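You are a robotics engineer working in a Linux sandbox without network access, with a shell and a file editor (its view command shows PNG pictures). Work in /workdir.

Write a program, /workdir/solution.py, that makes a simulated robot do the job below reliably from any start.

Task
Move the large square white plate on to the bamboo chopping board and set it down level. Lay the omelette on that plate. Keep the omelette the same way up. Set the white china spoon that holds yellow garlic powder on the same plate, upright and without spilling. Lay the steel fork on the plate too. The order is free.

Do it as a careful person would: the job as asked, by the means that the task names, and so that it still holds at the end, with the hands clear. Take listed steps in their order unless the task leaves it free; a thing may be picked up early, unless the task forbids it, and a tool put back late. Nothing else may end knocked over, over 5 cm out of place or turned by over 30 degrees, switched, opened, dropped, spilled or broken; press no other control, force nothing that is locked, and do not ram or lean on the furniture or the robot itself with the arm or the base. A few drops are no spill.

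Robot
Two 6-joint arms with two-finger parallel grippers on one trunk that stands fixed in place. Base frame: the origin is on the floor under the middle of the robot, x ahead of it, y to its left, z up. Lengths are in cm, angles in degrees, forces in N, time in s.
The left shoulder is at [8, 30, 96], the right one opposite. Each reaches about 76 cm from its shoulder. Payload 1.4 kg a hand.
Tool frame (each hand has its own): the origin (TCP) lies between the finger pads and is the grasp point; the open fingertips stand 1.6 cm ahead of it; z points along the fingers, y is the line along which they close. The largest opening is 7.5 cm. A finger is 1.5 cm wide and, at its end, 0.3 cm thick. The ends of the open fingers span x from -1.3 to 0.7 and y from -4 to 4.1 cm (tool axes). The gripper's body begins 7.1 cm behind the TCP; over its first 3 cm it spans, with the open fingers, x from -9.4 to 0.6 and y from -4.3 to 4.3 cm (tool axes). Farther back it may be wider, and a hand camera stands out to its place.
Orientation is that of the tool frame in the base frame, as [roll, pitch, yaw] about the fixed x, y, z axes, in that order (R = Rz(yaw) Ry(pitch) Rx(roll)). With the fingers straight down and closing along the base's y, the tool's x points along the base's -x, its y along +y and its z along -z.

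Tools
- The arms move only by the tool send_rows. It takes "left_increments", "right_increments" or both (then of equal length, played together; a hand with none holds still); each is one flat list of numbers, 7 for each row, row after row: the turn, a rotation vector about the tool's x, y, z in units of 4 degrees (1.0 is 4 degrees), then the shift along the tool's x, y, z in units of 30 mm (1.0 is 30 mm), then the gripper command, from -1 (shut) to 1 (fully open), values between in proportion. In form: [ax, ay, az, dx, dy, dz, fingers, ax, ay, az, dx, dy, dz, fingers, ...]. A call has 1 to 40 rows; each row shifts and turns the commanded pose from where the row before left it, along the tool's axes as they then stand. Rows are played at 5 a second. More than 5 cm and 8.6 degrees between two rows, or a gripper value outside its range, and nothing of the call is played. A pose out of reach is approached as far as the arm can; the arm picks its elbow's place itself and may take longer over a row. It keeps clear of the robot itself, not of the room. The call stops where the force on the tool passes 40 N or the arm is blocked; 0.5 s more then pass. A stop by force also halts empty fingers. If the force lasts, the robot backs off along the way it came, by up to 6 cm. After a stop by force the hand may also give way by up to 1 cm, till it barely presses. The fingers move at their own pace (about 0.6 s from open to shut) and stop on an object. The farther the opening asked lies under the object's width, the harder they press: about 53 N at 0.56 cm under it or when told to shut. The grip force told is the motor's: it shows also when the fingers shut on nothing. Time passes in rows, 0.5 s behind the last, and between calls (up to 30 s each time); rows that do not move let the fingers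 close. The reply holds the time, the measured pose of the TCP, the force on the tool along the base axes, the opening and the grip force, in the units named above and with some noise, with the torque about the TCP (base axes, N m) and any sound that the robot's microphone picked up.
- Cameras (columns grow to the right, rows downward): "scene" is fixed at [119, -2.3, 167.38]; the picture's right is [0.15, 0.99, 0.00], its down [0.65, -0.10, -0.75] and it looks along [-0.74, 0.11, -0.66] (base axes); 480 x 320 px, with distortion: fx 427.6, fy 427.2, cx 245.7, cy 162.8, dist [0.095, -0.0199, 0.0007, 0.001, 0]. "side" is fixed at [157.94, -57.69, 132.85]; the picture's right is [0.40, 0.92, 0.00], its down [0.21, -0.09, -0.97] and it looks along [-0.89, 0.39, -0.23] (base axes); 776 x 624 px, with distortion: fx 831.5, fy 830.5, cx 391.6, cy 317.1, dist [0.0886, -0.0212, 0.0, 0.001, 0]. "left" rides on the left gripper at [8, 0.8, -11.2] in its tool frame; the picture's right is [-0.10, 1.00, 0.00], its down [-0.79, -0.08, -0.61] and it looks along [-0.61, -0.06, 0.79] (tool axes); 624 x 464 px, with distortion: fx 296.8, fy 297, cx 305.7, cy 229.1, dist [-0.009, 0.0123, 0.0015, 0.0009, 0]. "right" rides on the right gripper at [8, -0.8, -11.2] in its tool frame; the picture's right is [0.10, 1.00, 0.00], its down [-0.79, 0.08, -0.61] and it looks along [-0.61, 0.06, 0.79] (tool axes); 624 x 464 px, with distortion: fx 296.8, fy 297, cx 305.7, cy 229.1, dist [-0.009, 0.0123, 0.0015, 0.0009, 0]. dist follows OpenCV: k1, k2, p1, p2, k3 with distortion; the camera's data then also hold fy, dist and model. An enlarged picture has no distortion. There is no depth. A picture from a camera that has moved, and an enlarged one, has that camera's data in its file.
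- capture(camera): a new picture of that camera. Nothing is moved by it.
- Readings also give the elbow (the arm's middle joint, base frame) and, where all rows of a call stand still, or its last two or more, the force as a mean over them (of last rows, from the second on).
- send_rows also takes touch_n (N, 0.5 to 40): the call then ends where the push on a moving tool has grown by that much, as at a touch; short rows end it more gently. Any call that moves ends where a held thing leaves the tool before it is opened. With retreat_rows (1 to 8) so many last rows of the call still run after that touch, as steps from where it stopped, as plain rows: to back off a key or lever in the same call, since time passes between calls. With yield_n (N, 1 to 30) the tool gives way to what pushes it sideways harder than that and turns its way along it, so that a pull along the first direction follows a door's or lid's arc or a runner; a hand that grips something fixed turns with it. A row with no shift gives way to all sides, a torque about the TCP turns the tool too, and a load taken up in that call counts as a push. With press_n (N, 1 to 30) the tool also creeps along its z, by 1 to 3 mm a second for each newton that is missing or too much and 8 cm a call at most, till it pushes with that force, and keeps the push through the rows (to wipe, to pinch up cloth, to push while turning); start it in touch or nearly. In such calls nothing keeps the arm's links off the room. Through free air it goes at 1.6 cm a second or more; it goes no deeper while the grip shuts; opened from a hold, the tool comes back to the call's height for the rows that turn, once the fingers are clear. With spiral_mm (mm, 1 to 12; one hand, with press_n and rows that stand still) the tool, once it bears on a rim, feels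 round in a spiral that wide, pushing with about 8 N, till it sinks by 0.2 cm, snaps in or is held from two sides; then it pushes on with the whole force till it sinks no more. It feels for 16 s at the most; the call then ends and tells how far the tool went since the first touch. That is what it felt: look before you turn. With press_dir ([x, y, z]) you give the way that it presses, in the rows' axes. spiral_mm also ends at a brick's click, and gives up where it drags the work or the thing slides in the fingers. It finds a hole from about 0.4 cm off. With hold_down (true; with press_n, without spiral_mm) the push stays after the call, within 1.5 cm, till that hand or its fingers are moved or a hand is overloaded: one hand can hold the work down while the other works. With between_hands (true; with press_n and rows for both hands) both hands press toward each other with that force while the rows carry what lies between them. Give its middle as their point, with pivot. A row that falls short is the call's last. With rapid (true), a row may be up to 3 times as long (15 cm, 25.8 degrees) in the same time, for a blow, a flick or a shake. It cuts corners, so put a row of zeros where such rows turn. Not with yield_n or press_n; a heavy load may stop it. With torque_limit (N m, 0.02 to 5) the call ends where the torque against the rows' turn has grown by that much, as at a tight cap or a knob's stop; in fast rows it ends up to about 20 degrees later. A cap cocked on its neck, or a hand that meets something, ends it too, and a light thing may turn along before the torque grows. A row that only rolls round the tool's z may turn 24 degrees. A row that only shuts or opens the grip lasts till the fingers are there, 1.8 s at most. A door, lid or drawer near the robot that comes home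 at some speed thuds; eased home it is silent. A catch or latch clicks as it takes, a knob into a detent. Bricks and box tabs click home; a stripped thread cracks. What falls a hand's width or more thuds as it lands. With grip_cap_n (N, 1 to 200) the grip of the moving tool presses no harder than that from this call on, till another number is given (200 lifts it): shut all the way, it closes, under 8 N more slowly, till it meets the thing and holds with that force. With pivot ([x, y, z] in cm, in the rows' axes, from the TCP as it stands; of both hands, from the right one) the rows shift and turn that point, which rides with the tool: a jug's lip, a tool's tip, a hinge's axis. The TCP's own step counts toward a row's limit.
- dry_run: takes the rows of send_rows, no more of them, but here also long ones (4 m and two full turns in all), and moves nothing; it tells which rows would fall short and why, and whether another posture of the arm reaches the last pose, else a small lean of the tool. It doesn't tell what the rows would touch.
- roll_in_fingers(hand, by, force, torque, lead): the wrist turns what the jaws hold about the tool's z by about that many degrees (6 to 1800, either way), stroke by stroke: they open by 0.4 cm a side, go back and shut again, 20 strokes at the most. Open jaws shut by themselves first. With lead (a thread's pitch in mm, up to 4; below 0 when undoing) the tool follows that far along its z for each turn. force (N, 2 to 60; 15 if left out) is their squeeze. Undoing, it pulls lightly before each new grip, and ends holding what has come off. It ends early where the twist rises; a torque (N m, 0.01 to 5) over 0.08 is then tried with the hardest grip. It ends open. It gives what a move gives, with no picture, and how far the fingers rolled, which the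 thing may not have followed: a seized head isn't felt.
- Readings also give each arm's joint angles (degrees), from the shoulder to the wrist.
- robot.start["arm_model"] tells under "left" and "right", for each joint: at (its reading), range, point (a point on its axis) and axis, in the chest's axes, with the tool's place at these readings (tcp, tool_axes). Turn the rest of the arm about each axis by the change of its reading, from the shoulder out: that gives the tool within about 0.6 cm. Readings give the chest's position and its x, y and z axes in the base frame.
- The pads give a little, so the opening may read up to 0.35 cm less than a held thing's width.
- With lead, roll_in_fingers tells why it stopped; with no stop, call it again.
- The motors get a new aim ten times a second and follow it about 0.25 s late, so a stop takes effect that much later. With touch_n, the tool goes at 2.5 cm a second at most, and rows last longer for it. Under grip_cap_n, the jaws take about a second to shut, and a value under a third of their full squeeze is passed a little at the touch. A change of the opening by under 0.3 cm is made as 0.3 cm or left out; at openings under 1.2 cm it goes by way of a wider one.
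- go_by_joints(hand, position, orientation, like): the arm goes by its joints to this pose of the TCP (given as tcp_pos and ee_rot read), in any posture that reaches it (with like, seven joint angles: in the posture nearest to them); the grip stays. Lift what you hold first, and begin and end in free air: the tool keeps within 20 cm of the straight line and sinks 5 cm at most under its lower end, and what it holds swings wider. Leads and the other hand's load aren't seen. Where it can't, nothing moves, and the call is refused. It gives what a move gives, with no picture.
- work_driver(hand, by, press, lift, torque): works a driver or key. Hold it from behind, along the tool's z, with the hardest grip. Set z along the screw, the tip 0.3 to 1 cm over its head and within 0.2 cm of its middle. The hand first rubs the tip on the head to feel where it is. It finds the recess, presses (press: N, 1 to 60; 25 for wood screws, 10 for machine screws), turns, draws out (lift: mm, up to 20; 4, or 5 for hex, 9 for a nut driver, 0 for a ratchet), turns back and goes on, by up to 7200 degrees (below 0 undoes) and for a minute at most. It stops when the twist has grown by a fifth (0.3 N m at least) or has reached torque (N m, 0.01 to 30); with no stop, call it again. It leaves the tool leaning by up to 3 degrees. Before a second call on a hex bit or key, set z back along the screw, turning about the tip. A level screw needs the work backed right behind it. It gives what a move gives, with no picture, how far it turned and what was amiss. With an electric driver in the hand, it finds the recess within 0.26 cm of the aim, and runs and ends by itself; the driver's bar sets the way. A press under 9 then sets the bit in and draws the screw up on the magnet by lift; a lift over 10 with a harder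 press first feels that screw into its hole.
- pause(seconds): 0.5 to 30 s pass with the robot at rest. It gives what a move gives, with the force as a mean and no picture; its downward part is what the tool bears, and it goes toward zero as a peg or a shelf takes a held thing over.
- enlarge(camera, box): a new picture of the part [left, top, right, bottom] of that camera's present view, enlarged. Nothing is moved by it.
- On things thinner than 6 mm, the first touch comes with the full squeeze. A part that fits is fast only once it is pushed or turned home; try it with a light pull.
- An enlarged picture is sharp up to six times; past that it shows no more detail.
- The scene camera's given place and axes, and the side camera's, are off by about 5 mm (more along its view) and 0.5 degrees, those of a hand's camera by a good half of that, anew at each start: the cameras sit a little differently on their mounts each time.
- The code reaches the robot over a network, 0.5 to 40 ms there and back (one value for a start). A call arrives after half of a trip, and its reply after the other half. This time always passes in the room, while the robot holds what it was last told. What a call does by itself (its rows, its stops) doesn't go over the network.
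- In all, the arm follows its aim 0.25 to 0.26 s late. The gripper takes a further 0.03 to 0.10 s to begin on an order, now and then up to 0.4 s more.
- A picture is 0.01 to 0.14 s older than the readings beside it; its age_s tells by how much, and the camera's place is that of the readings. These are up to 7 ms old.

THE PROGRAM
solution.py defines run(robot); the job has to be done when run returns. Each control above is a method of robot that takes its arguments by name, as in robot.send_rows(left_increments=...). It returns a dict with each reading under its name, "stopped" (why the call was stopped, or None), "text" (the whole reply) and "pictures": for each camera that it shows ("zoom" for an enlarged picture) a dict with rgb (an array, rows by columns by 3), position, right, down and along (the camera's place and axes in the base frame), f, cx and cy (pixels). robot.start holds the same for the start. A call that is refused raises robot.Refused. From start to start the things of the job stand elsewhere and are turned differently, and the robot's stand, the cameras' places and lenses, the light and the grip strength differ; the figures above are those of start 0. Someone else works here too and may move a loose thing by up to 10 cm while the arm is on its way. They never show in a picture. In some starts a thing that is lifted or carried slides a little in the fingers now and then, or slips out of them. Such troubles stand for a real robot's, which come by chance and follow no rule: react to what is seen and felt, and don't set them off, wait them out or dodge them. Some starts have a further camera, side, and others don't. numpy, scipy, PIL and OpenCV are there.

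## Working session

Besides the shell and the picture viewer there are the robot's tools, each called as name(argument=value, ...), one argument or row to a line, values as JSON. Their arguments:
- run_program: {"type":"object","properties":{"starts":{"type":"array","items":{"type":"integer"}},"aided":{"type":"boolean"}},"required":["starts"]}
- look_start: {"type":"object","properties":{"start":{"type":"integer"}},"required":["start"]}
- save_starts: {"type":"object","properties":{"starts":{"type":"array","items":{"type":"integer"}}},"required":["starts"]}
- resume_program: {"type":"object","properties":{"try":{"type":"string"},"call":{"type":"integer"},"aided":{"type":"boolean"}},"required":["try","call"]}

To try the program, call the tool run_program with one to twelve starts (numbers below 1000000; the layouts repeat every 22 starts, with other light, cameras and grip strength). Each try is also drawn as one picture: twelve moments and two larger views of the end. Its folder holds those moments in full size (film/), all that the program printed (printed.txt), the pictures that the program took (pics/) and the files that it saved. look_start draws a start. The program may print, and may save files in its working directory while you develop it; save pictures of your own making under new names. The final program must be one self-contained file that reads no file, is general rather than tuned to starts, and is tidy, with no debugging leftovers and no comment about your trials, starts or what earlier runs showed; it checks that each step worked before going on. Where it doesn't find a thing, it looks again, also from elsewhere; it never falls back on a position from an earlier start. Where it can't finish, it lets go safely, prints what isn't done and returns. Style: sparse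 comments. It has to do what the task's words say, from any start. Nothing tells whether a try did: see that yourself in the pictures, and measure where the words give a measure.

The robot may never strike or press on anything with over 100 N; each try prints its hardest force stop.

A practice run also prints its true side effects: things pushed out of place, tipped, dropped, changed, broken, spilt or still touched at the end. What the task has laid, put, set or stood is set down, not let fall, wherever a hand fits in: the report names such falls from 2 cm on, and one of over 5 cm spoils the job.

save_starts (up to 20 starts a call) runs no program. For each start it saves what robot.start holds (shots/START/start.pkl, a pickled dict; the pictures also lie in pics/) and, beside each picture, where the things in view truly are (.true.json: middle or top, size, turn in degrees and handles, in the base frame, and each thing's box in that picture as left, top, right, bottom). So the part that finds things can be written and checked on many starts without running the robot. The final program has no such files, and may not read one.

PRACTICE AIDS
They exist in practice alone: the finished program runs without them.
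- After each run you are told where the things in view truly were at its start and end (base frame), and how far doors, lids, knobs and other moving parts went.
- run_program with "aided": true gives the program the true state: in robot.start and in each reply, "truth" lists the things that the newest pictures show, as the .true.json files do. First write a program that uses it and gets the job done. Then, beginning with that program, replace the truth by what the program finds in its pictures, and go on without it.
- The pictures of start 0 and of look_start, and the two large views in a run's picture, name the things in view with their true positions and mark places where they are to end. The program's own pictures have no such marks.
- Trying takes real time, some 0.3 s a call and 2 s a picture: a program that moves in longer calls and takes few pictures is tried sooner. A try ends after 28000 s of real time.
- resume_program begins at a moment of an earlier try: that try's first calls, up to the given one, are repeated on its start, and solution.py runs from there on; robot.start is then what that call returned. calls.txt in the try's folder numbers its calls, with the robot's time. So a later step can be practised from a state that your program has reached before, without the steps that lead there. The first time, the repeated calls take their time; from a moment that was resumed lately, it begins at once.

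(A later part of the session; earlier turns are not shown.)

```bash
cd /workdir; cat src/c_vision.py
```

```text
# ---------------------------------------------------------------- seeing

DOUBT, GLARE = 0.07, 246


def yellowness(rgb):
    warm = np.minimum(rgb[..., 0], rgb[..., 1])
    return (warm - rgb[..., 2]) / (warm + rgb[..., 2] + 20)


def sample(image, pixels):
    pixels = np.clip(pixels, -9, 9999).astype(np.float32)
    return cv2.remap(image, pixels, None, cv2.INTER_LINEAR, borderMode=cv2.BORDER_REPLICATE)


def clear_of_plate(plate, points, eye, margin):
    if plate is None:
        return True
    points, eye = plate.local(points), plate.local(eye)
    x, y, z = np.moveaxis(points, -1, 0)
    share = (PLATE_HEIGHT - z) / (eye[..., 2] - z)
    covered = plate_distance(x + share * (eye[..., 0] - x), y + share * (eye[..., 1] - y)) < margin
    return ~covered | (z >= np.interp(np.hypot(x, y), (PLATE_FOOT, 13), (0.5, PLATE_HEIGHT - 0.6)))


class View:
    """A picture without distortion, its camera's pose, and where nothing hides the counter."""

    def __init__(self, picture):
        self.f, self.centre = picture["f"], np.array([picture["cx"], picture["cy"]])
        axes = np.array([picture["right"], picture["down"], picture["along"]]).T
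        self.given = self.pose = Pose(np.array(picture["position"], float), turn(turn_of(axes)))
        self.rgb = picture["rgb"].astype(np.float32)
        self.free = np.zeros(self.rgb.shape[:2], np.float32)
        self.free[2:-2, 2:-2] = 1
        if picture.get("dist") is not None:
            lens = [np.array([[self.f, 0, self.centre[0]], [0, fy, self.centre[1]], [0, 0, 1]])
                    for fy in (picture.get("fy", self.f), self.f)]
            pixels = cv2.initUndistortRectifyMap(lens[0], np.array(picture["dist"], float), None, lens[1],
                                                 self.free.shape[::-1], cv2.CV_32FC2)[0]
            self.rgb, self.free = sample(self.rgb, pixels), sample(self.free, pixels)
            self.free[[0, -1]] = self.free[:, [0, -1]] = 0
        self.rgb = cv2.GaussianBlur(self.rgb, (0, 0), 0.6)
        self.grey = self.rgb.mean(2)
        self.yellow = yellowness(self.rgb)
        bright = self.grey >= np.median(self.grey)
        self.cast = np.percentile(self.yellow[bright], 20)
        self.plate = None

    def project(self, points, pose=None):
        seen = (pose or self.pose).local(points)
        return self.f * seen[..., :2] / np.maximum(seen[..., 2:], 0.3) + self.centre

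    def shadow(self, points, margin):
        """The pixels that a convex body covers."""
        mask = np.zeros(self.free.shape, np.uint8)
        points = points[self.pose.local(points)[:, 2] > 0.5]
        if len(points) > 2:
            hull = cv2.convexHull(self.project(points).round().astype(np.int32))
            cv2.fillConvexPoly(mask, hull, 1)
            cv2.polylines(mask, [hull], True, 1, 2 * margin + 1)
        return mask > 0

    def hide(self, bodies, margin=4):
        for points in bodies:
            self.free[self.shadow(points, margin)] = 0

    def sees(self, points):
        return sample(self.free, self.project(points)) * clear_of_plate(self.plate, points, self.pose.p, 0.0)

    def features(self, points, step, contrast):
        """What the picture shows on a grid of points, from -1 to 1, and how much that counts."""
        pixels = self.project(points)
        stretch = [np.linalg.norm(np.gradient(pixels, axis=a), axis=2) for a in (0, 1)]
        trust = self.sees(points) * np.minimum(np.sqrt(stretch[0] * stretch[1]), 2.0) ** 0.5
        rgb = cv2.GaussianBlur(sample(self.rgb, pixels), (0, 0), 0.7)
        trust = cv2.erode((trust * np.where(rgb.min(2) > GLARE, 0.25, 1)).astype(np.float32), np.ones((3, 3)))
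        yellow = np.clip((yellowness(rgb) - self.cast - 0.07) / 0.04, -1, 1)
        red = (rgb[..., 0] - rgb[..., 1]) / (rgb[..., 0] + rgb[..., 1] + 20)
        blur = lambda a, cm: cv2.GaussianBlur(a, (0, 0), cm / step)
        mottle = blur(np.abs(red - blur(red, 0.5)), 0.4)
        shade = np.log(rgb.mean(2) + 20)
        glint = blur(np.abs(shade - blur(shade, 0.25)), 0.12)
        slope_x, slope_y = np.gradient(shade, step)
        slope = slope_x + 1j * slope_y
        return {"yellow": yellow.astype(np.float32),
                "toasted": np.clip(mottle / 0.008 - 1.5, -1, 1),
                "glinting": np.clip(glint / 0.016, 0, 2) * (yellow < 0) - 1,
                "edge": slope ** 2 / (np.abs(slope) ** 2 + contrast ** 2)}, trust


def photo(robot, camera, box=None):
    """A new view; from a dark camera, the brightened mean of many pictures."""
    def take():
        if box is None:
            return robot.capture(camera=camera)["pictures"][camera]
        return robot.enlarge(camera=camera, box=[int(v) for v in box])["pictures"]["zoom"]

    picture = take()
    gain = 200 / max(np.percentile(robot.start["pictures"][camera]["rgb"], 90), 2)
    if gain > 2:
        mean = np.mean([take()["rgb"] for _ in range(min(int(gain), 30))], 0)
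        picture = dict(picture, rgb=gain * cv2.GaussianBlur(mean, (0, 0), min(gain / 20, 1.2)))
    return View(picture)


def search(shape, views, ground, low, high, step, yaws, count=1):
    """The poses between two corners that best explain the views, and their scores (at most 1)."""
    places, heights, features, weights = zip(*[(m[:2], round(m[2] / shape.step / 1.5), *m[3:]) for m in shape.marks])
    cells = np.rint(np.array(places) @ rot("z", -yaws)[:, :2, :2] / step).astype(int)
    pad = np.abs(cells).max((0, 1)) + int(1 / step)
    x, y = np.meshgrid(*(np.arange(a - n * step, b + (n + 0.5) * step, step) for a, b, n in zip(low, high, pad)),
                       indexing="ij")
    floor = ground(x, y)
    views = [view for view in views if view.sees(np.stack([x, y, floor + 1], -1)[::6, ::6]).any()] or views[:1]
    layers = {}
    for height in set(heights):
        z = np.mean([mark[2] for mark, k in zip(shape.marks, heights) if k == height])
        seen = [view.features(np.stack([x, y, floor + z], -1), step, shape.contrast) for view in views]
        total = np.maximum(sum(trust for _, trust in seen), 0.3)
        layers[height] = {key: sum(f[key] * trust for f, trust in seen) / total for key in seen[0][0]}
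        edge = layers[height]["edge"]
        layers[height]["edge"] = edge.real.astype(np.float32), edge.imag.astype(np.float32)
    x, y, floor = (a[pad[0]:-pad[0], pad[1]:-pad[1]] for a in (x, y, floor))
    scores = np.zeros((len(yaws), *x.shape), np.float32)
    for yaw, score, corners in zip(yaws, scores, cells + pad):
        for (i, j), height, feature, weight in zip(corners, heights, features, weights):
            window = slice(i, i + x.shape[0]), slice(j, j + x.shape[1])
            if isinstance(feature, str):
                cv2.scaleAdd(layers[height][feature][window], weight, score, score)
            else:
                double = np.radians(2 * (feature + yaw))
                for part, share in zip(layers[height]["edge"], (np.cos(double), np.sin(double))):
                    cv2.scaleAdd(part[window], weight * share, score, score)
    for _ in range(count):
        k, i, j = np.unravel_index(scores.argmax(), scores.shape)
        yield flat_pose(x[i, j], y[i, j], floor[i, j], yaws[k]), float(scores[k, i, j])
        alike = np.abs(wrap(yaws - yaws[k], shape.period)) < 40
        scores[alike[:, None, None] & (np.hypot(x - x[i, j], y - y[i, j]) < shape.size / 2)] = -1


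def at_rest(shape, pose, ground):
    """How the shape comes to lie at that place."""
    pitch, roll = combinations(range(-24, 25, 2), range(-12, 13, 4))
    poses = Pose(np.tile(pose.p, (len(pitch), 1)), rot("z", pose.yaw) @ rot("y", pitch) @ rot("x", roll))
    sink = gaps(poses.carry(shape.feet), ground).min(1)
    best = (sink - 0.005 * np.hypot(pitch, roll)).argmax()
    return poses.pick(best).shifted(-sink[best] * UP)


def plane(pose):
    (a, b, c), (x0, y0, z0) = pose.R[:, 2], pose.p
    return lambda x, y: z0 - (a * (x - x0) + b * (y - y0)) / c


def nearby(shape, views, ground, pose, reach, swing, fineness=1):
    """The best resting pose within that reach and swing, and its score."""
    pose, stride = at_rest(shape, pose, ground), shape.stride / fineness
    best, score = next(search(shape, views, plane(pose), pose.p[:2] - reach, pose.p[:2] + reach, shape.step / fineness,
                              pose.yaw + stride * np.arange(-int(swing / stride), int(swing / stride) + 1)))
    return Pose(best.p, pose.R @ rot("z", best.yaw - pose.yaw)), score


def refine(shape, views, ground, pose, leeway=4):
    """The best pose close by, and the evidence for it: above nought if what is in view matches."""
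    pose, score = nearby(shape, views, ground, pose, leeway * shape.step, leeway * shape.stride / 2, 2.5)
    marks = pose.carry(np.array([mark[:3] for mark in shape.marks]))
    seen = np.max([view.sees(marks[None])[0] for view in views], 0)
    return pose, score - shape.sure * (seen @ np.abs([mark[4] for mark in shape.marks]))


def find(shape, views, grounds, low, high, expected=None):
    """The likeliest pose on any of the grounds, and its evidence; the expected one has the benefit of the doubt."""
    found = []
    for ground in grounds:
        for pose, _ in search(shape, views, ground, low, high, shape.step, np.arange(0, shape.period, shape.stride), 6):
            for _ in range(2):
                if at_rest(shape, pose, ground).R[2, 2] < 0.999:
                    pose, _ = nearby(shape, views, ground, pose, 2.5, 14)
            found.append(refine(shape, views, ground, pose))
        if expected is not None:
            pose, evidence = refine(shape, views, ground, expected)
            found.append((pose, evidence + DOUBT))
        best = max(found, key=lambda match: match[1])
        if best[1] > 0.22:
            break
    return best


def gaps(points, ground):
    return points[..., 2] - ground(points[..., 0], points[..., 1])


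def board_silhouette(board, eye):
    """Points on the board's outline as seen from the eye, and the outline's direction there."""
    points, normals = BOARD_OUTLINE
    eye = board.local(eye)
    facing = ((eye[:2] - points) * normals).sum(1)
    rise = eye[2] - BOARD_HEIGHT / 2
    out, up = np.stack([np.full(len(points), rise), -facing]) / np.hypot(rise, facing)
    z = np.where(facing > 0, BOARD_BEVEL, BOARD_HEIGHT - BOARD_BEVEL) + BOARD_BEVEL * up
    return (np.c_[points - normals * BOARD_BEVEL * (1 - out[:, None]), z],
            np.c_[-normals[:, 1], normals[:, 0], 0 * z])


def jacobian(function, x, step=1e-3):
    base = function(x)
    return np.stack([(function(x + step * e) - base) / step for e in np.eye(len(x))], -1)


class Fit:
    """Parameters with a prior, fitted to the board's outline in one picture after another."""

    def __init__(self, mean, spread):
        self.mean, self.spread = np.array(mean, float), np.array(spread, float)
        self.x, self.cov, self.terms = self.mean.copy(), np.diag(self.spread ** 2), []

    def solve(self, terms, x, scale=1.0):
        def residuals(x):
            miss = np.concatenate([term(x) for term in terms])
            soft = np.sign(miss) * scale * np.sqrt(np.log1p((miss / scale) ** 2))
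            return np.r_[soft / 2.5, (x - self.mean) / self.spread]

        result = least_squares(residuals, x, x_scale=self.spread, max_nfev=12, ftol=1e-4)
        return result.x, np.linalg.inv(result.jac.T @ result.jac)

    def add(self, term):
        self.terms.append(term)
        self.x, self.cov = self.solve(self.terms, self.x)

    def add_outline(self, view, poses):
        """poses(x) gives camera and board. Tells whether the outline was seen."""
        def pixels(x, points):
            camera, board = poses(x)
            return view.project(board.carry(points), camera)

        x = self.x
        for reach in (70, 25, 10, 5, 3):
            camera, board = poses(x)
            points, along = board_silhouette(board, camera.p)
            at = pixels(x, points)
            normals = (pixels(x, points + 0.05 * along) - at) @ [[0, 1], [-1, 0]]
            normals /= np.linalg.norm(normals, axis=1, keepdims=True) + 1e-9
            offsets = np.arange(-reach - 1, reach + 1.1, 0.5)
            lines = at[:, None] + offsets[:, None] * normals[:, None]
            yellow, free = sample(view.yellow, lines), sample(view.free, lines) > 0.99
            free = free[:, :-4] & free[:, 4:]
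            drop = (yellow[:, :-4] - yellow[:, 4:]) * free
            offsets = offsets[2:-2]
            if reach > 20:
                x = self.guess(x, lambda x: (pixels(x, points) * normals).sum(1), drop, offsets, reach)
                continue
            rows, peak = np.arange(len(at)), drop.argmax(1).clip(1, len(offsets) - 2)
            before, top, after = (drop[rows, peak + k] for k in (-1, 0, 1))
            found = (top > 0.035) & (top >= np.maximum(before, after)) & free.all(1)
            if found.sum() < 40:
                return False
            shift = offsets[peak] + 0.25 * (before - after) / np.minimum(before - 2 * top + after, -1e-6)
            edge, normals, points = (at + shift[:, None] * normals)[found], normals[found], points[found]

            def term(x, edge=edge, normals=normals, points=points):
                return ((pixels(x, points) - edge) * normals).sum(1)

            x, cov = self.solve(self.terms + [term], x, reach / 3)
        if (np.abs(term(x)) < 1.5).sum() < max(40, 0.65 * free.all(1).sum()):
            return False
        self.terms.append(term)
        self.x, self.cov = x, cov
        return True

    def guess(self, x, across, drop, offsets, reach):
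        """The likely parameters that put most of the outline on edges."""
        trials = np.random.default_rng(0).multivariate_normal(0 * x, self.cov, 6000) * reach / 60
        trials[0] = 0
        shifts = trials @ jacobian(across, x).T
        near = ndimage.gaussian_filter1d(np.clip(drop, 0, 0.1), reach / 6, axis=1)
        index = np.rint((shifts - offsets[0]) * 2).clip(0, len(offsets) - 1).astype(int)
        near[:, [0, -1]] = 0
        return x + trials[near[np.arange(len(near)), index].sum(1).argmax()]
```

```bash
cd /workdir; cat src/d_arm.py src/e_room.py
```

```text
# ---------------------------------------------------------------- one arm

SAG = np.array([0.0, 0.06, -0.06, 0.39, 1.1, 1.1])  # degrees per N m that the motors do not read
GIVE = np.array([0.75, 0.75, 0.75, 5.7, 5.7, 5.7])  # and those that they do read
LINK_WEIGHTS, HAND_MIDDLE = np.array([14.4, 9.6, 4.6, 3.9, 7.4]), [-4.2, 0, -10.5]
SWING_PLAY = 0.14
FRICTION_LAG = np.array([0.17, 0.3, 0.3, 0.25, 0.25, 0.2])
# Joint offsets, shift and tilt of the mount, shift and turn of the camera.
ERROR_MEAN = [0, 0.15, 0.7, 0, 0, 0, 0, 0, -0.3, 0, -1.05, 0, 0, 0, 0, 0, 0]
ERROR_SPREAD = [1, 0.6, 0.8, 3, 3, 3, 1.6, 1.3, 0.6, 0.6, 0.6, 0.3, 0.3, 0.3, 0.3, 0.3, 0.3]
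NO_LOAD = 0.0, np.zeros(3)
TIP_MARKS = np.array([[0.62, -3.93, 1.6], [0.62, 3.93, 1.6]])


class Stopped(Trouble):
    """The robot cut a move short."""


def eased(count):
    t = np.arange(1, count + 1) / count
    return t - np.sin(2 * np.pi * t) / (4 * np.pi)


def between(start, end, t):
    return Pose(start.p + t * (end.p - start.p), turn(t * turn_of(end.R @ start.R.T)) @ start.R)


def backed(pose, back, up=0.0):
    return pose.shifted(up * UP - back * pose.R[..., 2])


def apart(a, b):
    return np.linalg.norm(a.p - b.p), np.linalg.norm(turn_of(a.R @ b.R.T))


class Arm:
    """Poses are true ones; joint angles are the motors'."""

    def __init__(self, robot, hand):
        self.robot, self.hand = robot, hand
        self.read(robot.start)
        self.aim, self.bias, self.gap = self.reading, np.zeros(6), FULL_OPENING
        self.mount = self.reading.inverse() @ View(robot.start["pictures"][hand]).given
        self.errors = Fit(ERROR_MEAN, ERROR_SPREAD)
        self.load = NO_LOAD
        self.calibrated = False

    def read(self, reply):
        self.reply = reply
        self.reading = Pose(np.array(reply[self.hand + "_tcp_pos"], float),
                            Rotation.from_euler("xyz", reply[self.hand + "_ee_rot"], degrees=True).as_matrix())
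        self.q = joints(self.hand, self.reading)
        self.opening, self.squeeze = reply[self.hand + "_opening"], reply[self.hand + "_grasp_force"]

    def aim_here(self):
        self.aim, self.bias = self.reading, np.zeros(6)

    def torques(self, q, own):
        bones, tool = skeleton(self.hand, q), forward(self.hand, q)
        swung = rot("z", q[0])
        axes = [UP, swung[:, 1], swung[:, 1], swung[:, 1], (tool.R @ rot("z", -q[5]))[:, 0], tool.R[:, 2]]
        weights = np.r_[own * LINK_WEIGHTS, self.load[0]]
        places = np.vstack([(bones[:-1] + bones[1:]) / 2, bones[-1], tool.carry(np.array([HAND_MIDDLE, self.load[1]]))])
        return np.array([np.cross(weights[first:] @ (places[first:] - bones[pivot]), -UP) @ axis / 100
                         for axis, pivot, first in zip(axes, (0, 0, 1, 2, 3, 3), (0, 0, 1, 2, 4, 4))])

    def sag(self, q):
        return SAG * self.torques(q, 1)

    def droop(self, q):
        return -GIVE * self.torques(q, 0)

    def footing(self, x):
        tilt = turn([x[9], x[10], 0])
        return Pose(MOUNT[self.hand] + x[6:9] - tilt @ MOUNT[self.hand], tilt)

    def bent(self, q):
        play = -SWING_PLAY * np.sign(joints(self.hand, self.aim)[0] - q[0])
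        return q + self.sag(q) + [play, 0, 0, 0, 0, 0]

    def tool_at(self, bent, x):
        return self.footing(x) @ forward(self.hand, bent + x[:6])

    def lens(self, x):
        return Pose(self.mount.p + x[11:14], turn(x[14:17]) @ self.mount.R)

    @property
    def pose(self):
        return self.tool_at(self.bent(self.q), self.errors.x)

    def pose_at(self, q):
        return self.tool_at(q + self.sag(q), self.errors.x)

    def rough_motors(self, poses):
        return joints(self.hand, self.footing(self.errors.x).inverse() @ poses) - self.errors.x[:6]

    def motors(self, pose):
        q = self.rough_motors(pose)
        return q - self.sag(q)

    def room(self, poses):
        """Degrees left to the nearest joint limit."""
        q = self.rough_motors(poses)
        return np.minimum(slack(q), slack(q + self.errors.x[:6]) + 1)

    def bodies(self):
        bones = skeleton(self.hand, self.q)
        cube = box_points(*[(-5, 5)] * 3)
        links = [np.vstack([a + cube, b + cube]) for a, b in zip(bones[:-1], bones[1:])]
        stalk = np.vstack([box_points((-2, 8), (-1.5, 1.5), (-13.5, -11.5))])
        return links + [self.pose.carry(part) for part in hand_parts(self.opening) + [stalk]]

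    def look(self):
        view = photo(self.robot, self.hand)
        view.bent = self.bent(joints(self.hand, view.given @ self.mount.inverse()))
        self.place_view(view)
        tool = view.pose @ self.lens(self.errors.x).inverse()
        view.hide([tool.carry(part) for part in hand_parts(self.opening)[:4]], 5 if self.calibrated else 10)
        return view

    def place_view(self, view):
        view.pose = self.tool_at(view.bent, self.errors.x) @ self.lens(self.errors.x)

    def learn_board(self, view, board):
        return self.errors.add_outline(view, lambda x: (self.tool_at(view.bent, x) @ self.lens(x), board))

    def learn_fingertips(self, views):
        """The open fingers are what stays dark in all the views."""
        view, grey, tips = views[0], np.max([v.grey for v in views], 0), []
        for guess in view.project(TIP_MARKS, self.mount):
            x, y = np.meshgrid(guess[0] + np.arange(-22, 22, 0.25), guess[1] + np.arange(-22, 28, 0.25))
            window = sample(grey, np.dstack([x, y]))
            labels, _ = ndimage.label(window < (np.percentile(window, 3) + np.percentile(window, 70)) / 2)
            finger = labels == np.bincount(labels[-1], labels[-1] > 0).argmax()
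            if not labels[-1].any() or finger[0].any():
                return
            top = y[finger].min()
            tips.append([x[finger & (y < top + 2)].mean(), top])
        self.errors.add(lambda x: np.repeat(view.project(TIP_MARKS, self.lens(x)) - tips, 12, 0).ravel())

    def rows(self, aims):
        steps = [a.inverse() @ b for a, b in zip([self.aim] + aims, aims)]
        fingers = 2 * self.gap / FULL_OPENING - 1
        return {self.hand + "_increments":
                [float(v) for step in steps for v in (*turn_of(step.R) / 4, *step.p / 3, fingers)]}

    def can_follow(self, path):
        aims = [forward(self.hand, path[k]) for k in np.unique(np.linspace(0, len(path) - 1, 30).astype(int))]
        try:
            return "every row is in reach" in self.robot.dry_run(**self.rows(aims))["text"]
        except self.robot.Refused:
            return False

    def play(self, path, rest=1, **options):
        """Sends the motors through these joint angles."""
        aims = [self.aim]
        for q in path:
            start, goal = aims[-1], forward(self.hand, q)
            distance, angle = apart(start, goal)
            count = int(max(distance / 4.5, angle / 8)) + 1
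            aims += [between(start, goal, (k + 1) / count) for k in range(count)]
        aims = aims[1:] + aims[-1:] * rest
        while aims:
            now, aims = aims[:40], aims[40:]
            self.read(self.robot.send_rows(**self.rows(now), **options))
            self.aim = now[-1]
            if self.reply["stopped"] or "out of reach" in self.reply["text"]:
                self.aim_here()
                raise Stopped(self.reply["stopped"] or "out of reach")

    def follow(self, path, free=True, **options):
        """Like play, but ahead of the joints' friction and lag, which it learns in free air."""
        path = np.array(path)
        moving = np.clip((path - np.vstack([[self.q] * 3, path])[:len(path)]) / 0.2, -1, 1)
        self.play([q + FRICTION_LAG * m + self.bias + self.droop(q) for q, m in zip(path, moving)], **options)
        if free:
            self.bias = np.clip(self.bias + 0.8 * np.abs(moving[-1]) * (path[-1] - self.q), -4, 4)

    def trace(self, poses, exactly=True, **options):
        path = np.array([self.motors(pose) for pose in poses])
        if exactly and slack(path).min() < min(slack(self.q), 0) - 0.5:
            raise Trouble("the way is out of reach")
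        self.follow(path.clip(*JOINT_RANGE.T), **options)

    def glide(self, goal, pace=1.5, **options):
        """Straight to the goal, at about pace cm a row."""
        start = self.pose
        distance, angle = apart(start, goal)
        self.trace([between(start, goal, t) for t in eased(int(max(distance, angle / 2.5) / pace) + 2)], **options)

    def settle(self, goal, within=0.3, tries=3):
        for _ in range(tries):
            distance, angle = apart(self.pose, goal)
            if distance < within and angle < 8 * within:
                break
            self.follow([self.motors(goal)])

    def lower(self, goal):
        """The last of the way down, gently and far enough."""
        self.glide(backed(goal, 0, 0.7), 0.6)
        self.glide(goal, 0.25, free=False)
        short = self.pose.p[2] - goal.p[2]
        if short > 0.15:
            self.play([joints(self.hand, self.aim.shifted(-min(short, 0.4) * UP))])

    def grip(self, gap, force=None, rest=1):
        self.gap = float(np.clip(gap, 0, FULL_OPENING))
        self.play([], rest, **({"grip_cap_n": force} if force else {}))


# ---------------------------------------------------------------- what stands where

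AREA = np.array([30.0, -50.0]), np.array([72.0, 65.0])
SUPPORTS = "scale", "board", "plate"


class Room(dict):
    """The things' poses by name."""

    def only(self, *names):
        return Room({name: pose for name, pose in self.items() if name in names})

    def without(self, *names):
        return self.only(*(set(self) - set(names)))

    def reliefs(self, x, y):
        """For each thing, the distance from its outline and the height of its top."""
        for name, pose in self.items():
            u, v, _ = np.moveaxis(flat_pose(*pose.p, pose.yaw).local(np.stack([x, y, 0 * x], -1)), -1, 0)
            yield SHAPES[name].distance(u, v), plane(pose)(x, y) + SHAPES[name].top(u, v)

    def height(self, x, y, margin=0.0):
        tops = [top * (distance < margin) for distance, top in self.reliefs(x, y)]
        return np.max([level(COUNTER)(x, y)] + tops, 0)

    def grounds(self, name):
        """The heights that the thing may be standing on: it can also lie under the plate's rim."""
        if name not in GRIPS:
            return (level(COUNTER + SCALE_HEIGHT * (name == "plate")),)
        over, under, (x0, y0, _) = self.only("board", "plate").height, self.only("board").height, self["plate"].p
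        return over, lambda x, y: np.where(np.hypot(x - x0, y - y0) < PLATE_FOOT + 1, over(x, y), under(x, y))

    def headroom(self, points, margin=0.0):
        """How far each set of points can sink."""
        return gaps(points, lambda x, y: self.height(x, y, margin)).min(-1)

    def clearance(self, points):
        """How near each set of points comes to a thing."""
        x, y, z = np.moveaxis(points, -1, 0)
        return np.min([level(9.0)(x, y)] + [np.maximum(d, z - top) for d, top in self.reliefs(x, y)], 0).min(-1)

    def bodies(self, *names):
        for name, pose in self.only(*names).items():
            feet = SHAPES[name].feet
            yield pose.carry(np.vstack([feet, np.c_[feet[:, :2] * 1.05, SHAPES[name].top(*feet[:, :2].T) + 0.2]]))

    def is_laid(self, name):
        """Whether the plate stands flat on the board, or a thing lies well on the plate."""
        if name not in self or "plate" not in self:
            return False
        if name == "plate":
            return board_distance(*self["board"].local(self["plate"].p)[:2]) < -PLATE_FOOT - 0.5
        feet = SHAPES[name].feet
        feet = self[name].carry(feet[feet[:, 2] < 0.3])
        return (np.hypot(*self["plate"].local(self[name].p)[:2]) < GRIPS[name].leeway
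                and plate_distance(*self["plate"].local(feet).T[:2]).max() < 0)

    def way_across(self, points, start, end, height, pace):
        """Level poses that keep the points that high over everything between two places."""
        swing = wrap(end.yaw - start.yaw)
        length = max(np.linalg.norm(end.p - start.p), abs(swing) / 4, 1.0)
        t = np.r_[0, eased(int(1.5 * length / pace) + 2)]
        x, y, _ = (start.p + t[:, None] * (end.p - start.p)).T
        need = height - self.headroom(flat_pose(x, y, 0, start.yaw + t * swing).carry(points), 2.5)
        z = (need - 0.8 * length * np.abs(t[:, None] - t)).max(1)
        return flat_pose(x, y, z, start.yaw + t * swing)


# ---------------------------------------------------------------- choosing holds and places

# Where along it and how askew a thing may be taken, its height and width there, how much deeper to go after a miss,
# the fingers' opening before and on it, their force, how far its ends droop, its place on the plate, and how far
# from the middle it may end.
Grip = namedtuple("Grip", "stations skews height width deeper opening shut force droop slot leeway")
GRIPS = {"omelette": Grip((-1.2, 0, 1.2), range(-20, 21, 10), 1.2, 5.7, 0.4, 7.5, 3.9, 6, 2.6, (0, -4.5), 7.5),
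         "fork": Grip((-6.5, -4.5, -3, -1.5, -0.5, 1, 2.5), (-10, 0, 10), 0.95, 0.8, 0.15, 3.0, 0, 30, 0, (0, 0.5), 9),
         "spoon": Grip((0,), range(-40, 41, 10), 1.3, 4.1, 0.1, 6.0, 0, 15, 0, (0.5, 4.5), 6.5)}
PINCH = np.array([-0.05, 0.0, 0.7])
TIP_GAP, RELEASE = 0.2, 0.9
RIM_OPENING, RIM_PINCH, RIM_DEPTH = 1.7, np.array([-0.9, 0.0, 0.0]), 1.4
RIM_GAPE, RIM_RISE = 3.0, 0.3  # while sliding on; the rise keeps the lower finger off the scale
PLATE_WEIGHT, PLATE_LIFT = 5.5, 1.9

# The hold is the tool's pose in the thing's frame, the place the thing's pose at the end.
Plan = namedtuple("Plan", "merit arm opening hold place")


def hover(pose):
    return backed(pose, 3.0, 3.0)


def hand_points(opening):
    return np.vstack(hand_parts(opening))


def enough(value, least, plenty):
    """Nought when there is plenty, -1 at the least that will do, and hopeless below it."""
    return np.where(value < least, -np.inf, -(np.maximum(plenty - value, 0) / (plenty - least)) ** 2)


def ease_of_reach(arm, *stacks):
    return enough(np.min([arm.room(poses) for poses in stacks], 0), 2.5, 14)


def board_views(room, arm):
    """Hand poses that show the board well, each as unlike the others as can be."""
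    board = room["board"]
    x, y, z, heading, lean, roll = np.hstack([
        combinations(np.arange(24, 53, 4), board.p[1] + np.arange(-30, 31, 6), (101, 104, 108),
                     np.arange(-100, 101, 20), *manner)
        for manner in (((0, 15, 30), (0,)), ((60, 75), (-90, 90)))])
    poses = Pose(np.c_[x, y, z], tool_axes(heading, lean) @ rot("z", roll))
    poses = poses.pick(arm.room(poses) > 12)
    hand = poses.carry(np.vstack([PALM[::3], CAMERA[::3]]))
    poses = poses.pick((hand[..., 2].min(1) > COUNTER + 10) & (hand[..., 0].min(1) > 17))
    eyes = poses @ arm.mount
    edge = BOARD_OUTLINE[0][::4]
    marks = board.carry(np.c_[edge, np.full(len(edge), 0.5)])
    seen = eyes.inverse().carry(marks)
    u, v = np.moveaxis(seen[..., :2] / np.maximum(seen[..., 2:], 0.1), -1, 0)
    rays = eyes.p[:, None] - marks
    worth = ((np.abs(u) < 0.92) & (v > -0.66) & (v < 0.2) & ((v < -0.1) | (np.abs(np.abs(u) - 0.45) > 0.2))
             & clear_of_plate(room.get("plate"), marks, eyes.p[:, None], 1.5)
             & (rays[..., 2] > 0.25 * np.linalg.norm(rays, axis=2))).mean(1)
    good = worth > 0.75 * worth.max()
    poses, worth = poses.pick(good), worth[good]
    q = arm.rough_motors(poses) * [1.5, 1, 1, 1, 1, 0.5]
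    chosen = [worth.argmax()]
    while True:
        yield poses.pick(chosen[-1])
        chosen.append((np.linalg.norm(q[:, None] - q[chosen], axis=2).min(1) * worth).argmax())


def rim_holds():
    side, aside, slant, flip = combinations((0, 90, 180, 270), (-12, 0, 12), range(-45, 46, 15), (-1, 1))
    out = rot("z", side + aside)[..., 0]
    radii = np.arange(10, 15, 0.02)
    edge = radii[np.abs(plate_distance(*(out[:, :2].T[..., None] * radii))).argmin(1)]
    x, y, _ = (out * (edge - RIM_DEPTH)[:, None]).T

    def middle(x, y):
        return (plate_top(x, y) + plate_bottom(x, y)) / 2

    normal = np.c_[middle(x - 0.5, y) - middle(x + 0.5, y), middle(x, y - 0.5) - middle(x, y + 0.5), 0 * x + 1]
    normal /= np.linalg.norm(normal, axis=1, keepdims=True)
    across = np.cross(out, normal)
    across /= np.linalg.norm(across, axis=1, keepdims=True)
    R = np.stack([across, normal, np.cross(across, normal)], -1)
    R = np.where((R[..., 2] * out).sum(1)[:, None, None] > 0, R @ rot("y", 180), R)
    R = R @ rot("y", slant) @ rot("z", 90 - 90 * flip)
    return Pose(np.c_[x, y, middle(x, y)] - R @ RIM_PINCH, R), -0.5 * (slant / 45) ** 2 - 0.1 * np.abs(aside) / 12


def plate_plans(room, arm):
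    """Ways to pinch the plate's rim and set it on the board, the best first."""
    def merit(tools, room):
        parts = [backed(tools, back).carry(part) for back in (0, 2, 4.5) for part in hand_parts(RIM_OPENING)]
        fingers = np.min([room.without("plate").headroom(p, 0.5) for k, p in enumerate(parts) if k % 5 < 2], 0)
        body = np.min([room.headroom(p, 1.0) for k, p in enumerate(parts) if k % 5 >= 2], 0)
        return (enough(fingers, 0.1, 0.7) + enough(body, 0.5, 1.5)
                + ease_of_reach(arm, tools, backed(tools, 4.5), backed(tools, 0, 3), backed(tools, 4.5, 6)))

    plate, board = room["plate"], room["board"]
    away = (plate.p - board.p) * [1, 1, 0]
    middle = board.p + 1.2 * away / np.linalg.norm(away) + BOARD_HEIGHT * UP
    holds, taking = rim_holds()
    taking = taking + merit(plate @ holds, room)
    holds, taking = holds.pick(np.isfinite(taking)), taking[np.isfinite(taking)]
    plans = []
    for swing in range(-45, 46, 15) if len(taking) else ():
        place = flat_pose(*middle, plate.yaw + swing)
        total = taking + merit(place @ holds, Room(room, plate=place)) - 0.3 * abs(swing) / 45
        plans += [Plan(total[k], arm, RIM_OPENING, holds.pick(k), place) for k in np.flatnonzero(np.isfinite(total))]
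    return sorted(plans, key=lambda plan: -plan.merit)


def top_holds(room, arm, name, opening):
    """The best ways to take a thing from above, as plans without a place."""
    grip, shape, thing = GRIPS[name], SHAPES[name], room[name]
    station, skew, flip, lean, bank = combinations(grip.stations, grip.skews, (0, 180), range(0, 46, 5),
                                                   (-26, -16, -8, 0, 8, 16, 26))
    R = tool_axes(skew + flip, lean, bank)
    tools = thing @ Pose(np.c_[station, 0 * skew, 0 * skew] - R @ PINCH, R)
    ground = room.only(*SUPPORTS) if thing.p[2] > COUNTER + 0.1 else Room()
    fingers = np.vstack(finger_points(opening))
    rise = np.maximum(TIP_GAP - ground.headroom(tools.carry(fingers), 0.2),
                      -0.6 - thing.local(tools.carry(fingers))[..., 2].min(1))
    tools = tools.shifted(rise[:, None] * UP)
    tips = np.max([thing.local(tools.carry(f))[..., 2].min(1) for f in finger_points(grip.width)], 0)
    merit = (ease_of_reach(arm, tools, hover(tools), backed(tools, 0, 3 + grip.droop))
             + 1.5 * enough(np.minimum(shape.top(station, 0 * station), grip.height) - tips, 0.15, 0.8)
             - 0.8 * (skew / max(grip.skews)) ** 2 - 0.3 * (lean / 45) ** 2 - 0.02 * np.abs(bank)
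             - 4 * (station / shape.size) ** 2 - 0.6 * (grip.opening - opening))
    tools, merit = tools.pick(np.isfinite(merit)), merit[np.isfinite(merit)]
    merit = (merit + 3 * enough(room.without(name, *ground).clearance(tools.carry(fingers)), -0.25, 0.8)
             + 2 * enough(room.clearance(tools.carry(np.vstack([PALM, MOTOR, CAMERA]))), 0.5, 1.3))
    return [Plan(merit[k], arm, opening, thing.inverse() @ tools.pick(k), None)
            for k in np.argsort(-merit)[:30] if np.isfinite(merit[k])]


def best_place(room, arm, name, hold):
    """Where on the plate the thing goes best, held like this: side by side, pointing away from the arm."""
    grip, shape, plate = GRIPS[name], SHAPES[name], room["plate"]
    bearing = np.degrees(np.arctan2(*(plate.p - MOUNT["left"])[1::-1]))
    across = np.arange(-grip.leeway + 1, grip.leeway - 0.9, 0.5)
    ahead, aside, swing = combinations((-1, 0, 1), across, range(-30, 31, 10))
    flip, forth = (180, -grip.slot[0]) if hold.R[0, 0] > 0 else (0, grip.slot[0])
    places = flat_pose(*plate.p, bearing) @ flat_pose(ahead + forth, aside, 0, swing + flip)
    dish, others = room.only("plate"), room.without(name, *SUPPORTS)
    places = places.shifted(-dish.headroom(places.carry(shape.feet))[:, None] * UP)
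    fingers = hold.carry(np.vstack(finger_points(grip.width + RELEASE)))
    body = hold.carry(np.vstack([PALM, MOTOR, CAMERA]))
    drop = np.maximum(0.05 - dish.headroom(places.carry(fingers)), 0)
    places = places.shifted(drop[:, None] * UP)
    tools, feet = places @ hold, places.carry(shape.feet)
    overhang = plate_distance(*np.moveaxis(plate.local(feet), -1, 0)[:2]).max(1)
    merit = (ease_of_reach(arm, tools, hover(tools), backed(tools, 0, 3.5 + grip.droop)) + enough(-drop, -1.0, 0)
             + 1.5 * enough(others.clearance(places.carry(fingers)), 0.0, 0.6)
             + 1.5 * enough(others.clearance(feet * [1, 1, 0]), 0.15, 1.0)
             + enough(room.without(name).clearance(places.carry(body)), 0.4, 1.2) + enough(-overhang, -1.5, 0.3)
             - 0.1 * np.abs(ahead) - 0.4 * np.abs(aside - grip.slot[1]) - 0.8 * (swing / 30) ** 2)
    return merit.max(), places.pick(merit.argmax())


def laying_plan(room, arm, name):
    grip, best = GRIPS[name], None
    plans = top_holds(room, arm, name, grip.opening) + top_holds(room, arm, name, grip.width + RELEASE)
    for plan in sorted(plans, key=lambda plan: -plan.merit):
        if best and plan.merit < best.merit:
            break
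        more, place = best_place(room, arm, name, plan.hold)
        if np.isfinite(more) and (best is None or plan.merit + more > best.merit):
            best = plan._replace(merit=plan.merit + more, place=place)
    return best
```

```bash
cd /workdir; cat src/f_job.py
```

```text
# ---------------------------------------------------------------- the job

STEPS = {"plate": "the plate is not on the board", "omelette": "the omelette is not on the plate",
         "fork": "the fork is not on the plate", "spoon": "the garlic spoon is not on the plate"}
TRIES = 18
PARKED = {"left": Pose(np.array([21.0, 35, 105]), tool_axes(18, 20)),
          "right": Pose(np.array([19.0, -44, 105]), tool_axes(-38, 20))}


class Lost(Trouble):
    """A thing is not where it was taken to be."""


class Job:
    def __init__(self, robot):
        self.robot = robot
        self.arms = {hand: Arm(robot, hand) for hand in MOUNT}
        self.left = self.arms["left"]
        self.scene = View(robot.start["pictures"]["scene"])
        self.room = Room()
        self.at_work = self.hold = None
        self.dropped, self.misses, self.searches = set(), Counter(), 0

    # ------------------------------------------------------------ getting about

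    def travel(self, arm, goal, pace=4.0):
        """By the joints, in an arc that clears everything."""
        start, end = arm.q, arm.motors(goal)
        points = hand_points(arm.gap)
        for lift in range(0, 41, 5):
            def way(t):
                return start + t * (end - start) - [0, lift * np.sin(np.pi * t), 0, 0, 0, 0]

            poses = [arm.pose_at(way(t)) for t in np.linspace(0, 1, 21)]
            swept = np.array([pose.carry(points) for pose in poses])
            over = np.minimum(self.room.headroom(swept, 1.5), swept[..., 2].min(1) - COUNTER - 3)
            steps = np.array([apart(a, b) for a, b in zip(poses, poses[1:])]).max(0) * 20
            path = [way(t) for t in eased(int(1.4 * max(steps[0], steps[1] / 1.8) / pace) + 2)]
            if over.min() >= min(over[0], over[-1], 2.5) - 0.3 and arm.can_follow(path):
                return arm.follow(path)
        raise Trouble(f"the {arm.hand} arm has no free way")

    def park(self, arm):
        goal = PARKED[arm.hand]
        if arm.pose.p[2] < COUNTER:
            arm.glide(Pose(np.r_[arm.pose.p[:2] - [3, 0], COUNTER + 10], arm.pose.R), 2.5)
        if apart(arm.pose, goal)[0] > 2:
            self.travel(arm, goal)
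        if np.greater(apart(arm.aim, arm.reading), (0.8, 2.0)).any():  # a stop has left the aim out of step
            arm.aim_here()

    # ------------------------------------------------------------ looking

    def zoom(self, low, high):
        """An enlarged scene picture of that part of the counter."""
        corners = self.scene.project(box_points(*zip(low, high), (COUNTER, COUNTER + 5)))
        size = np.array(self.scene.free.shape[::-1])
        box = np.r_[corners.min(0).clip(0, size - 40), corners.max(0).clip(40, size)]
        view = photo(self.robot, "scene", box)
        view.pose, view.plate = self.scene.pose, self.room.get("plate")
        for arm in self.arms.values():
            view.hide(arm.bodies())
        return view

    def hand_view(self):
        view = self.left.look()
        view.plate = self.room.get("plate")
        return view

    def around(self, name, reach):
        return self.room[name].p[:2] - reach, self.room[name].p[:2] + reach

    def zoom_on(self, name, spare=4.0):
        return self.zoom(*self.around(name, SHAPES[name].size + spare))

    def overview(self, x, y):
        """What the left hand sees of that spot from high up."""
        arm = self.left
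        heading = np.degrees(np.arctan2(*((x, y) - MOUNT["left"][:2])[::-1]))
        back, lean = combinations(range(2, 36, 2), range(0, 41, 5))
        poses = Pose([x, y, COUNTER + 15] - back[:, None] * rot("z", heading)[:, 0], tool_axes(heading, lean))
        seen = (poses @ arm.mount).inverse().carry(np.array([[x, y, COUNTER + 2]]))[:, 0]
        merit = enough(arm.room(poses), 4, 10) - 5 * np.abs(seen[:, 1] / seen[:, 2] + 0.33) - 0.02 * lean
        if arm.gap < FULL_OPENING:
            arm.grip(FULL_OPENING)
        self.travel(arm, poses.pick(merit.argmax()))
        return self.hand_view()

    def locate(self, name, views, area, least=0.02):
        """Finds the thing anew, and tells how far it has moved and turned."""
        shape, before = SHAPES[name], self.room.get(name)
        pose, evidence = find(shape, views, self.room.grounds(name), *area, before)
        if evidence < least:
            raise Lost(f"the {name} is not to be seen")
        before = before or pose
        self.room[name] = pose.turned_like(before, shape.period)
        return np.hypot(*(pose.p - before.p)[:2]), abs(wrap(pose.yaw - before.yaw, shape.period))

    def plate_has_moved(self, views, within):
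        """If it is seen elsewhere, notes where it and its load are now."""
        before, load = self.room["plate"], [name for name in GRIPS if self.room.is_laid(name)]
        pose, evidence = find(PLATE, views, self.room.grounds("plate"), *self.around("plate", 11), before)
        pose = pose.turned_like(before, PLATE.period)
        if evidence < 0.1 or np.less(apart(before, pose), (within, 7 * within)).all():
            return False
        self.room["plate"] = pose
        for name in load:
            self.room[name] = pose @ before.inverse() @ self.room[name]
        return True

    def board_view(self, spare):
        view = self.zoom_on("board", spare)
        view.hide(self.room.bodies("plate"))
        return view

    def board_is_there(self):
        return refine(BOARD, [self.board_view(2)], level(COUNTER), self.room["board"], 0)[1] > -0.01

    def survey(self):
        """Finds the board and, if it shows, the plate, and sets the scene camera right by the board."""
        for arm in self.arms.values():
            self.park(arm)
        self.room.clear()
        whole = self.zoom(*AREA)
        self.locate("board", [whole], AREA)
        with contextlib.suppress(Lost):
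            self.locate("plate", [whole], AREA)
        view, board = self.board_view(0), self.room["board"]

        def poses(x):
            return Pose(view.given.p + x[:3], turn(x[3:6]) @ view.given.R), flat_pose(x[6], x[7], COUNTER, x[8])

        fit = Fit([0] * 6 + [*board.p[:2], board.yaw], [0.5] * 3 + [0.4] * 3 + [0.6, 0.6, 2])
        if fit.add_outline(view, poses):
            self.scene.pose, self.room["board"] = poses(fit.x)

    def calibrate(self, arm):
        arm.errors, views = Fit(ERROR_MEAN, ERROR_SPREAD), []
        arm.grip(FULL_OPENING)
        for goal in itertools.islice(board_views(self.room, arm), 14):
            try:
                self.travel(arm, goal)
            except Trouble:
                continue
            view = arm.look()
            view.hide(self.room.bodies("plate"), 8 if views else 25)
            if arm.learn_board(view, self.room["board"]):
                views.append(view)
            if len(views) == 6:
                break
        if len(views) < 4 or not self.board_is_there():
            raise Lost(f"the {arm.hand} hand's camera does not find the board")
        arm.learn_fingertips(views)
        arm.calibrated = True

    def seek(self, names):
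        """Searches the whole counter; for what is not plain to see, also with the hand from changing places."""
        (x0, y0), (x1, y1) = AREA
        wide, close = [self.zoom((x0, y - 21), (x1, y + 21)) for y in np.linspace(y0 + 19, y1 - 19, 3)], []
        for least in (0.12, 0.03):
            for view in wide + close if "plate" not in names else ():
                view.hide(self.room.bodies("scale"))
            for name in set(names) - set(self.room):
                with contextlib.suppress(Lost):
                    self.locate(name, wide + close, AREA, least / 2)
                    area, view = self.around(name, 5), self.zoom_on(name)
                    del self.room[name]
                    self.locate(name, [view] + close, area, least)
            if close or set(names) <= set(self.room):
                return
            self.searches += 1
            x, y = self.room["board"].p[:2] + [(3, 6), (-6, 0), (-2, -5)][self.searches % 3]
            close = [self.overview(x, y + aside) for aside in ((-25, -5) if "plate" in names else (0, 15, 32))]
            self.park(self.left)

    def refresh(self, names):
        for name in set(names) & set(self.room):
            try:
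                self.locate(name, [self.zoom_on(name)], self.around(name, 5), 0.1)
            except Lost:
                del self.room[name]
        if not set(names) <= set(self.room):
            self.seek(names)

    def look_round(self):
        """Finds everything afresh, with the arms out of the way."""
        for arm in self.arms.values():
            self.park(arm)
        self.refresh(["plate"])
        if "plate" not in self.room:
            raise Lost("the plate is not to be found")
        self.room.setdefault("scale", flat_pose(*self.room["plate"].p[:2], COUNTER, 0))
        if not self.board_is_there():
            self.locate("board", [self.board_view(11)], self.around("board", 12))
        self.refresh(GRIPS)

    # ------------------------------------------------------------ taking hold and letting go

    def is_holding(self):
        arm, name = self.at_work
        if name == "plate":
            return arm.gap == 0 and 0.12 < arm.opening < 1.2
        grip = GRIPS[name]
        if not grip.shut:
            return arm.gap == 0 and -0.75 < arm.opening - grip.width < 1.3
        while arm.squeeze < 1.2 and grip.shut - 1.1 < arm.gap <= grip.shut:
            arm.grip(arm.gap - 0.4, rest=3)
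        return arm.squeeze > 0.4

    def check_hold(self):
        if not self.is_holding():
            raise Lost(f"the {self.at_work[1]} is not in the fingers")

    def let_go(self):
        """Ends a step that went wrong: sets down what is still held, and gets the hand clear."""
        arm, name = self.at_work
        hold, self.hold = self.hold, None
        self.misses[name] += 1
        if hold:
            arm.grip(arm.gap, rest=5)
            if self.is_holding():
                sink = self.room.without(name).headroom((arm.pose @ hold.inverse()).carry(SHAPES[name].feet))
                arm.glide(backed(arm.pose, 0, -sink), 0.4, exactly=False, free=False)
            elif name in ("omelette", "fork"):
                self.dropped.add(name)
        self.release()

    def release(self):
        arm, name = self.at_work
        self.hold = None
        if arm.load is not NO_LOAD:
            goal = arm.pose
            arm.load, arm.bias = NO_LOAD, np.zeros(6)
            arm.trace([goal], exactly=False, free=False)
        start = arm.pose
        if name == "plate":
            arm.grip(max(arm.gap, RIM_OPENING), rest=3)
            arm.glide(backed(arm.pose, 4.5), 0.8, exactly=False, free=False)
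            clear = backed(start, 4.5, 6)
        else:
            arm.grip(max(arm.gap, arm.opening + RELEASE * (arm.squeeze > 2), GRIPS[name].width + RELEASE), rest=4)
            arm.glide(backed(arm.pose, 0, 2.6), 0.7, exactly=False, free=False)
            clear = hover(start)
        self.at_work = None
        arm.glide(clear, exactly=False)

    # ------------------------------------------------------------ the plate

    def plate_plan(self):
        for arm in self.arms.values():
            for plan in plate_plans(self.room, arm)[:6]:
                take, put = self.room["plate"] @ plan.hold, plan.place @ plan.hold
                stops = [backed(take, 4.5, 6), backed(take, 4.5), take, put, backed(put, 4.5), backed(put, 4.5, 6)]
                ends = [arm.q] + [arm.motors(pose) for pose in stops]
                if arm.can_follow(np.vstack([np.linspace(a, b, 6) for a, b in zip(ends, ends[1:])])):
                    return plan
        raise Trouble("the plate is out of reach")

    def check_plate(self):
        if self.plate_has_moved([self.zoom_on("plate")], 0.8):
            raise Lost("the plate has been moved")

    def take_plate(self, arm, hold):
        take = self.room["plate"] @ hold
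        arm.grip(RIM_GAPE)
        self.travel(arm, backed(take, 4.5, 6))
        self.check_plate()
        arm.glide(backed(take, 4.5, -RIM_RISE))
        arm.settle(backed(take, 4.5, -RIM_RISE))
        self.at_work = arm, "plate"
        arm.glide(backed(take, 0, RIM_RISE), 0.8)
        arm.gap = RIM_OPENING
        arm.glide(take, 0.3, free=False)
        self.check_plate()
        arm.grip(0, 200, rest=4)
        self.check_hold()
        self.hold = self.room["plate"].inverse() @ arm.pose

    def carry_plate(self, arm, place):
        start, end = arm.pose @ self.hold.inverse(), place.shifted(PLATE_LIFT * UP)
        arm.trace([between(start, end, t) @ self.hold for t in eased(int(apart(start, end)[0]) + 3)])
        arm.settle(end @ self.hold, 0.4)
        self.check_hold()
        self.room["plate"] = end

    def move_plate(self):
        plan = self.plate_plan()
        arm, place = plan.arm, plan.place
        if not arm.calibrated:
            return self.calibrate(arm)
        self.take_plate(arm, plan.hold)
        origin, lifted = self.room["plate"], backed(arm.pose, 0, PLATE_LIFT)
        arm.load = PLATE_WEIGHT, self.hold.inverse().p
        arm.glide(lifted, 0.4)
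        arm.settle(lifted)
        self.carry_plate(arm, place)
        if not self.board_is_there():
            place = origin
            self.carry_plate(arm, place)
        arm.glide(place @ self.hold, 0.4, free=False)
        self.room["plate"] = place
        self.release()

    # ------------------------------------------------------------ the things

    def close_in(self, name):
        """Brings the hand over the thing, until a fresh look agrees with the plan."""
        arm = self.left
        if arm.gap < FULL_OPENING:
            arm.grip(FULL_OPENING)
        for _ in range(5):
            plan = laying_plan(self.room, arm, name)
            if plan is None:
                raise Trouble(f"there is no safe way to take the {name}")
            self.travel(arm, hover(self.room[name] @ plan.hold))
            views = [self.hand_view(), self.zoom(*self.around(name, 20))]
            moves = [self.locate(name, views, self.around(name, 12))]
            for other in set(GRIPS) & set(self.room) - {name}:
                if apart(self.room[other], self.room[name])[0] < 18 and not self.room.is_laid(other):
                    with contextlib.suppress(Lost):
                        moves.append((self.locate(other, views, self.around(other, 11), 0.2)[0] / 2, 0))
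            if (np.array(moves) < (1.2, 10)).all():
                return plan
        raise Lost(f"the {name} does not stay in place")

    def look_at_hold(self, views):
        """Notes how the thing now sits in the fingers."""
        arm, name = self.at_work
        self.check_hold()
        thing = arm.pose @ self.hold.inverse()
        seen, evidence = find(SHAPES[name], views, [level(thing.p[2])], thing.p[:2] - 3, thing.p[:2] + 3, thing)
        swing = wrap(seen.yaw - thing.yaw, SHAPES[name].period)
        if evidence > 0.12 and abs(swing) < 50 and not GRIPS[name].droop:
            self.hold = Pose(seen.p, rot("z", swing) @ thing.R).inverse() @ arm.pose

    def aim(self, name, hold):
        """The hand's pose on the thing; it keeps its present turn if the joints allow no other."""
        arm, thing = self.left, self.room[name]
        if arm.room(thing @ hold) < 2.5:
            thing = Pose(thing.p, arm.pose.R @ hold.R.T)
        return thing @ hold

    def pick_up(self, name):
        arm, grip = self.left, GRIPS[name]
        plan = self.close_in(name)
        arm.grip(plan.opening)
        arm.glide(backed(self.aim(name, plan.hold), 0, 2.8))
        self.at_work = arm, name
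        views = [self.hand_view(), self.zoom_on(name)]
        if np.greater(self.locate(name, views, self.around(name, 12)), (1.5, 12)).any():
            raise Lost(f"the {name} has been moved")
        close, evidence = refine(SHAPES[name], views[:1], plane(self.room[name]), self.room[name])
        if evidence > 0.15:
            self.room[name] = close
        self.dropped.discard(name)
        arm.lower(backed(self.aim(name, plan.hold), 0, -grip.deeper * min(self.misses[name], 2)))
        arm.grip(grip.shut, grip.force, rest=7)
        self.check_hold()
        self.hold = self.room[name].inverse() @ arm.pose
        self.look_at_hold([self.hand_view(), self.zoom_on(name)])
        del self.room[name]
        return plan.place

    def carry(self, place):
        """Takes what is held to over that place, no higher than need be."""
        arm, name = self.at_work
        shape, thing = SHAPES[name], arm.pose @ self.hold.inverse()
        feet = shape.feet - GRIPS[name].droop * (0.3 + 0.7 * np.abs(shape.feet[:, :1]) / shape.size) * UP
        way = self.room.way_across(np.vstack([feet, self.hold.carry(hand_points(arm.opening))]),
                                   flat_pose(*thing.p, thing.yaw), place, 1.2, 1.2)
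        arm.glide(way.pick(0) @ self.hold, 0.7)
        if (arm.pose @ self.hold.inverse()).p[2] < way.p[0, 2] - 0.4:
            arm.settle(way.pick(0) @ self.hold, tries=1)
        self.check_hold()
        arm.trace([way.pick(k) @ self.hold for k in range(1, len(way.p))])

    def lay(self, name):
        arm, place = self.left, self.pick_up(name)

        def best(otherwise):
            merit, place = best_place(self.room, arm, name, self.hold)
            return place if np.isfinite(merit) else otherwise

        for _ in range(2):
            place = best(place)
            self.carry(place)
            views = [self.hand_view(), self.zoom_on("plate", 8)]
            if not self.plate_has_moved(views, 1.5):
                break
        else:
            raise Lost("the plate does not stay in place")
        self.look_at_hold(views)
        height = (arm.pose @ self.hold.inverse()).p[2] - place.p[2]
        arm.glide(backed(place @ self.hold, 0, height), 0.7)
        arm.lower(place @ self.hold)
        self.room[name] = place
        self.release()

    # ------------------------------------------------------------ all in turn

    def undone(self):
        return [name for name in STEPS if not self.room.is_laid(name)]

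    def next_thing(self):
        """The first that is easy to take, or else the easiest; also what has fallen on to the plate."""
        merits, undone = {}, self.undone()
        for name in (set(undone) | self.dropped) & set(self.room):
            plan = laying_plan(self.room, self.left, name)
            if plan and (name in undone or plan.merit > -3 and self.misses[name] < 3):
                merits[name] = -(self.misses[name] // 3), min(plan.merit + 3, 0)
        if undone and not merits:
            raise Lost(f"the {undone[0]} is not to be found, or cannot be taken")
        return max((name for name in GRIPS if name in merits), key=merits.get, default=None)

    def step(self):
        """Looks, does the next thing that is needed, and tells whether nothing was."""
        if self.at_work:
            self.let_go()
        if not self.left.calibrated:
            self.survey()
            self.calibrate(self.left)
        self.look_round()
        name = "plate" if "plate" in self.undone() else self.next_thing()
        if name == "plate":
            self.move_plate()
        elif name:
            self.lay(name)
        return name is None


def run(robot):
    job, trouble = Job(robot), "out of tries"
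    for _ in range(TRIES):
        try:
            if job.step():
                return
        except (Trouble, robot.Refused) as error:
            trouble = error
    with contextlib.suppress(Trouble, robot.Refused):
        if job.at_work:
            job.let_go()
        for arm in job.arms.values():
            job.park(arm)
    print("Not done:", "; ".join(STEPS[name] for name in job.undone()), f"({trouble})")
```

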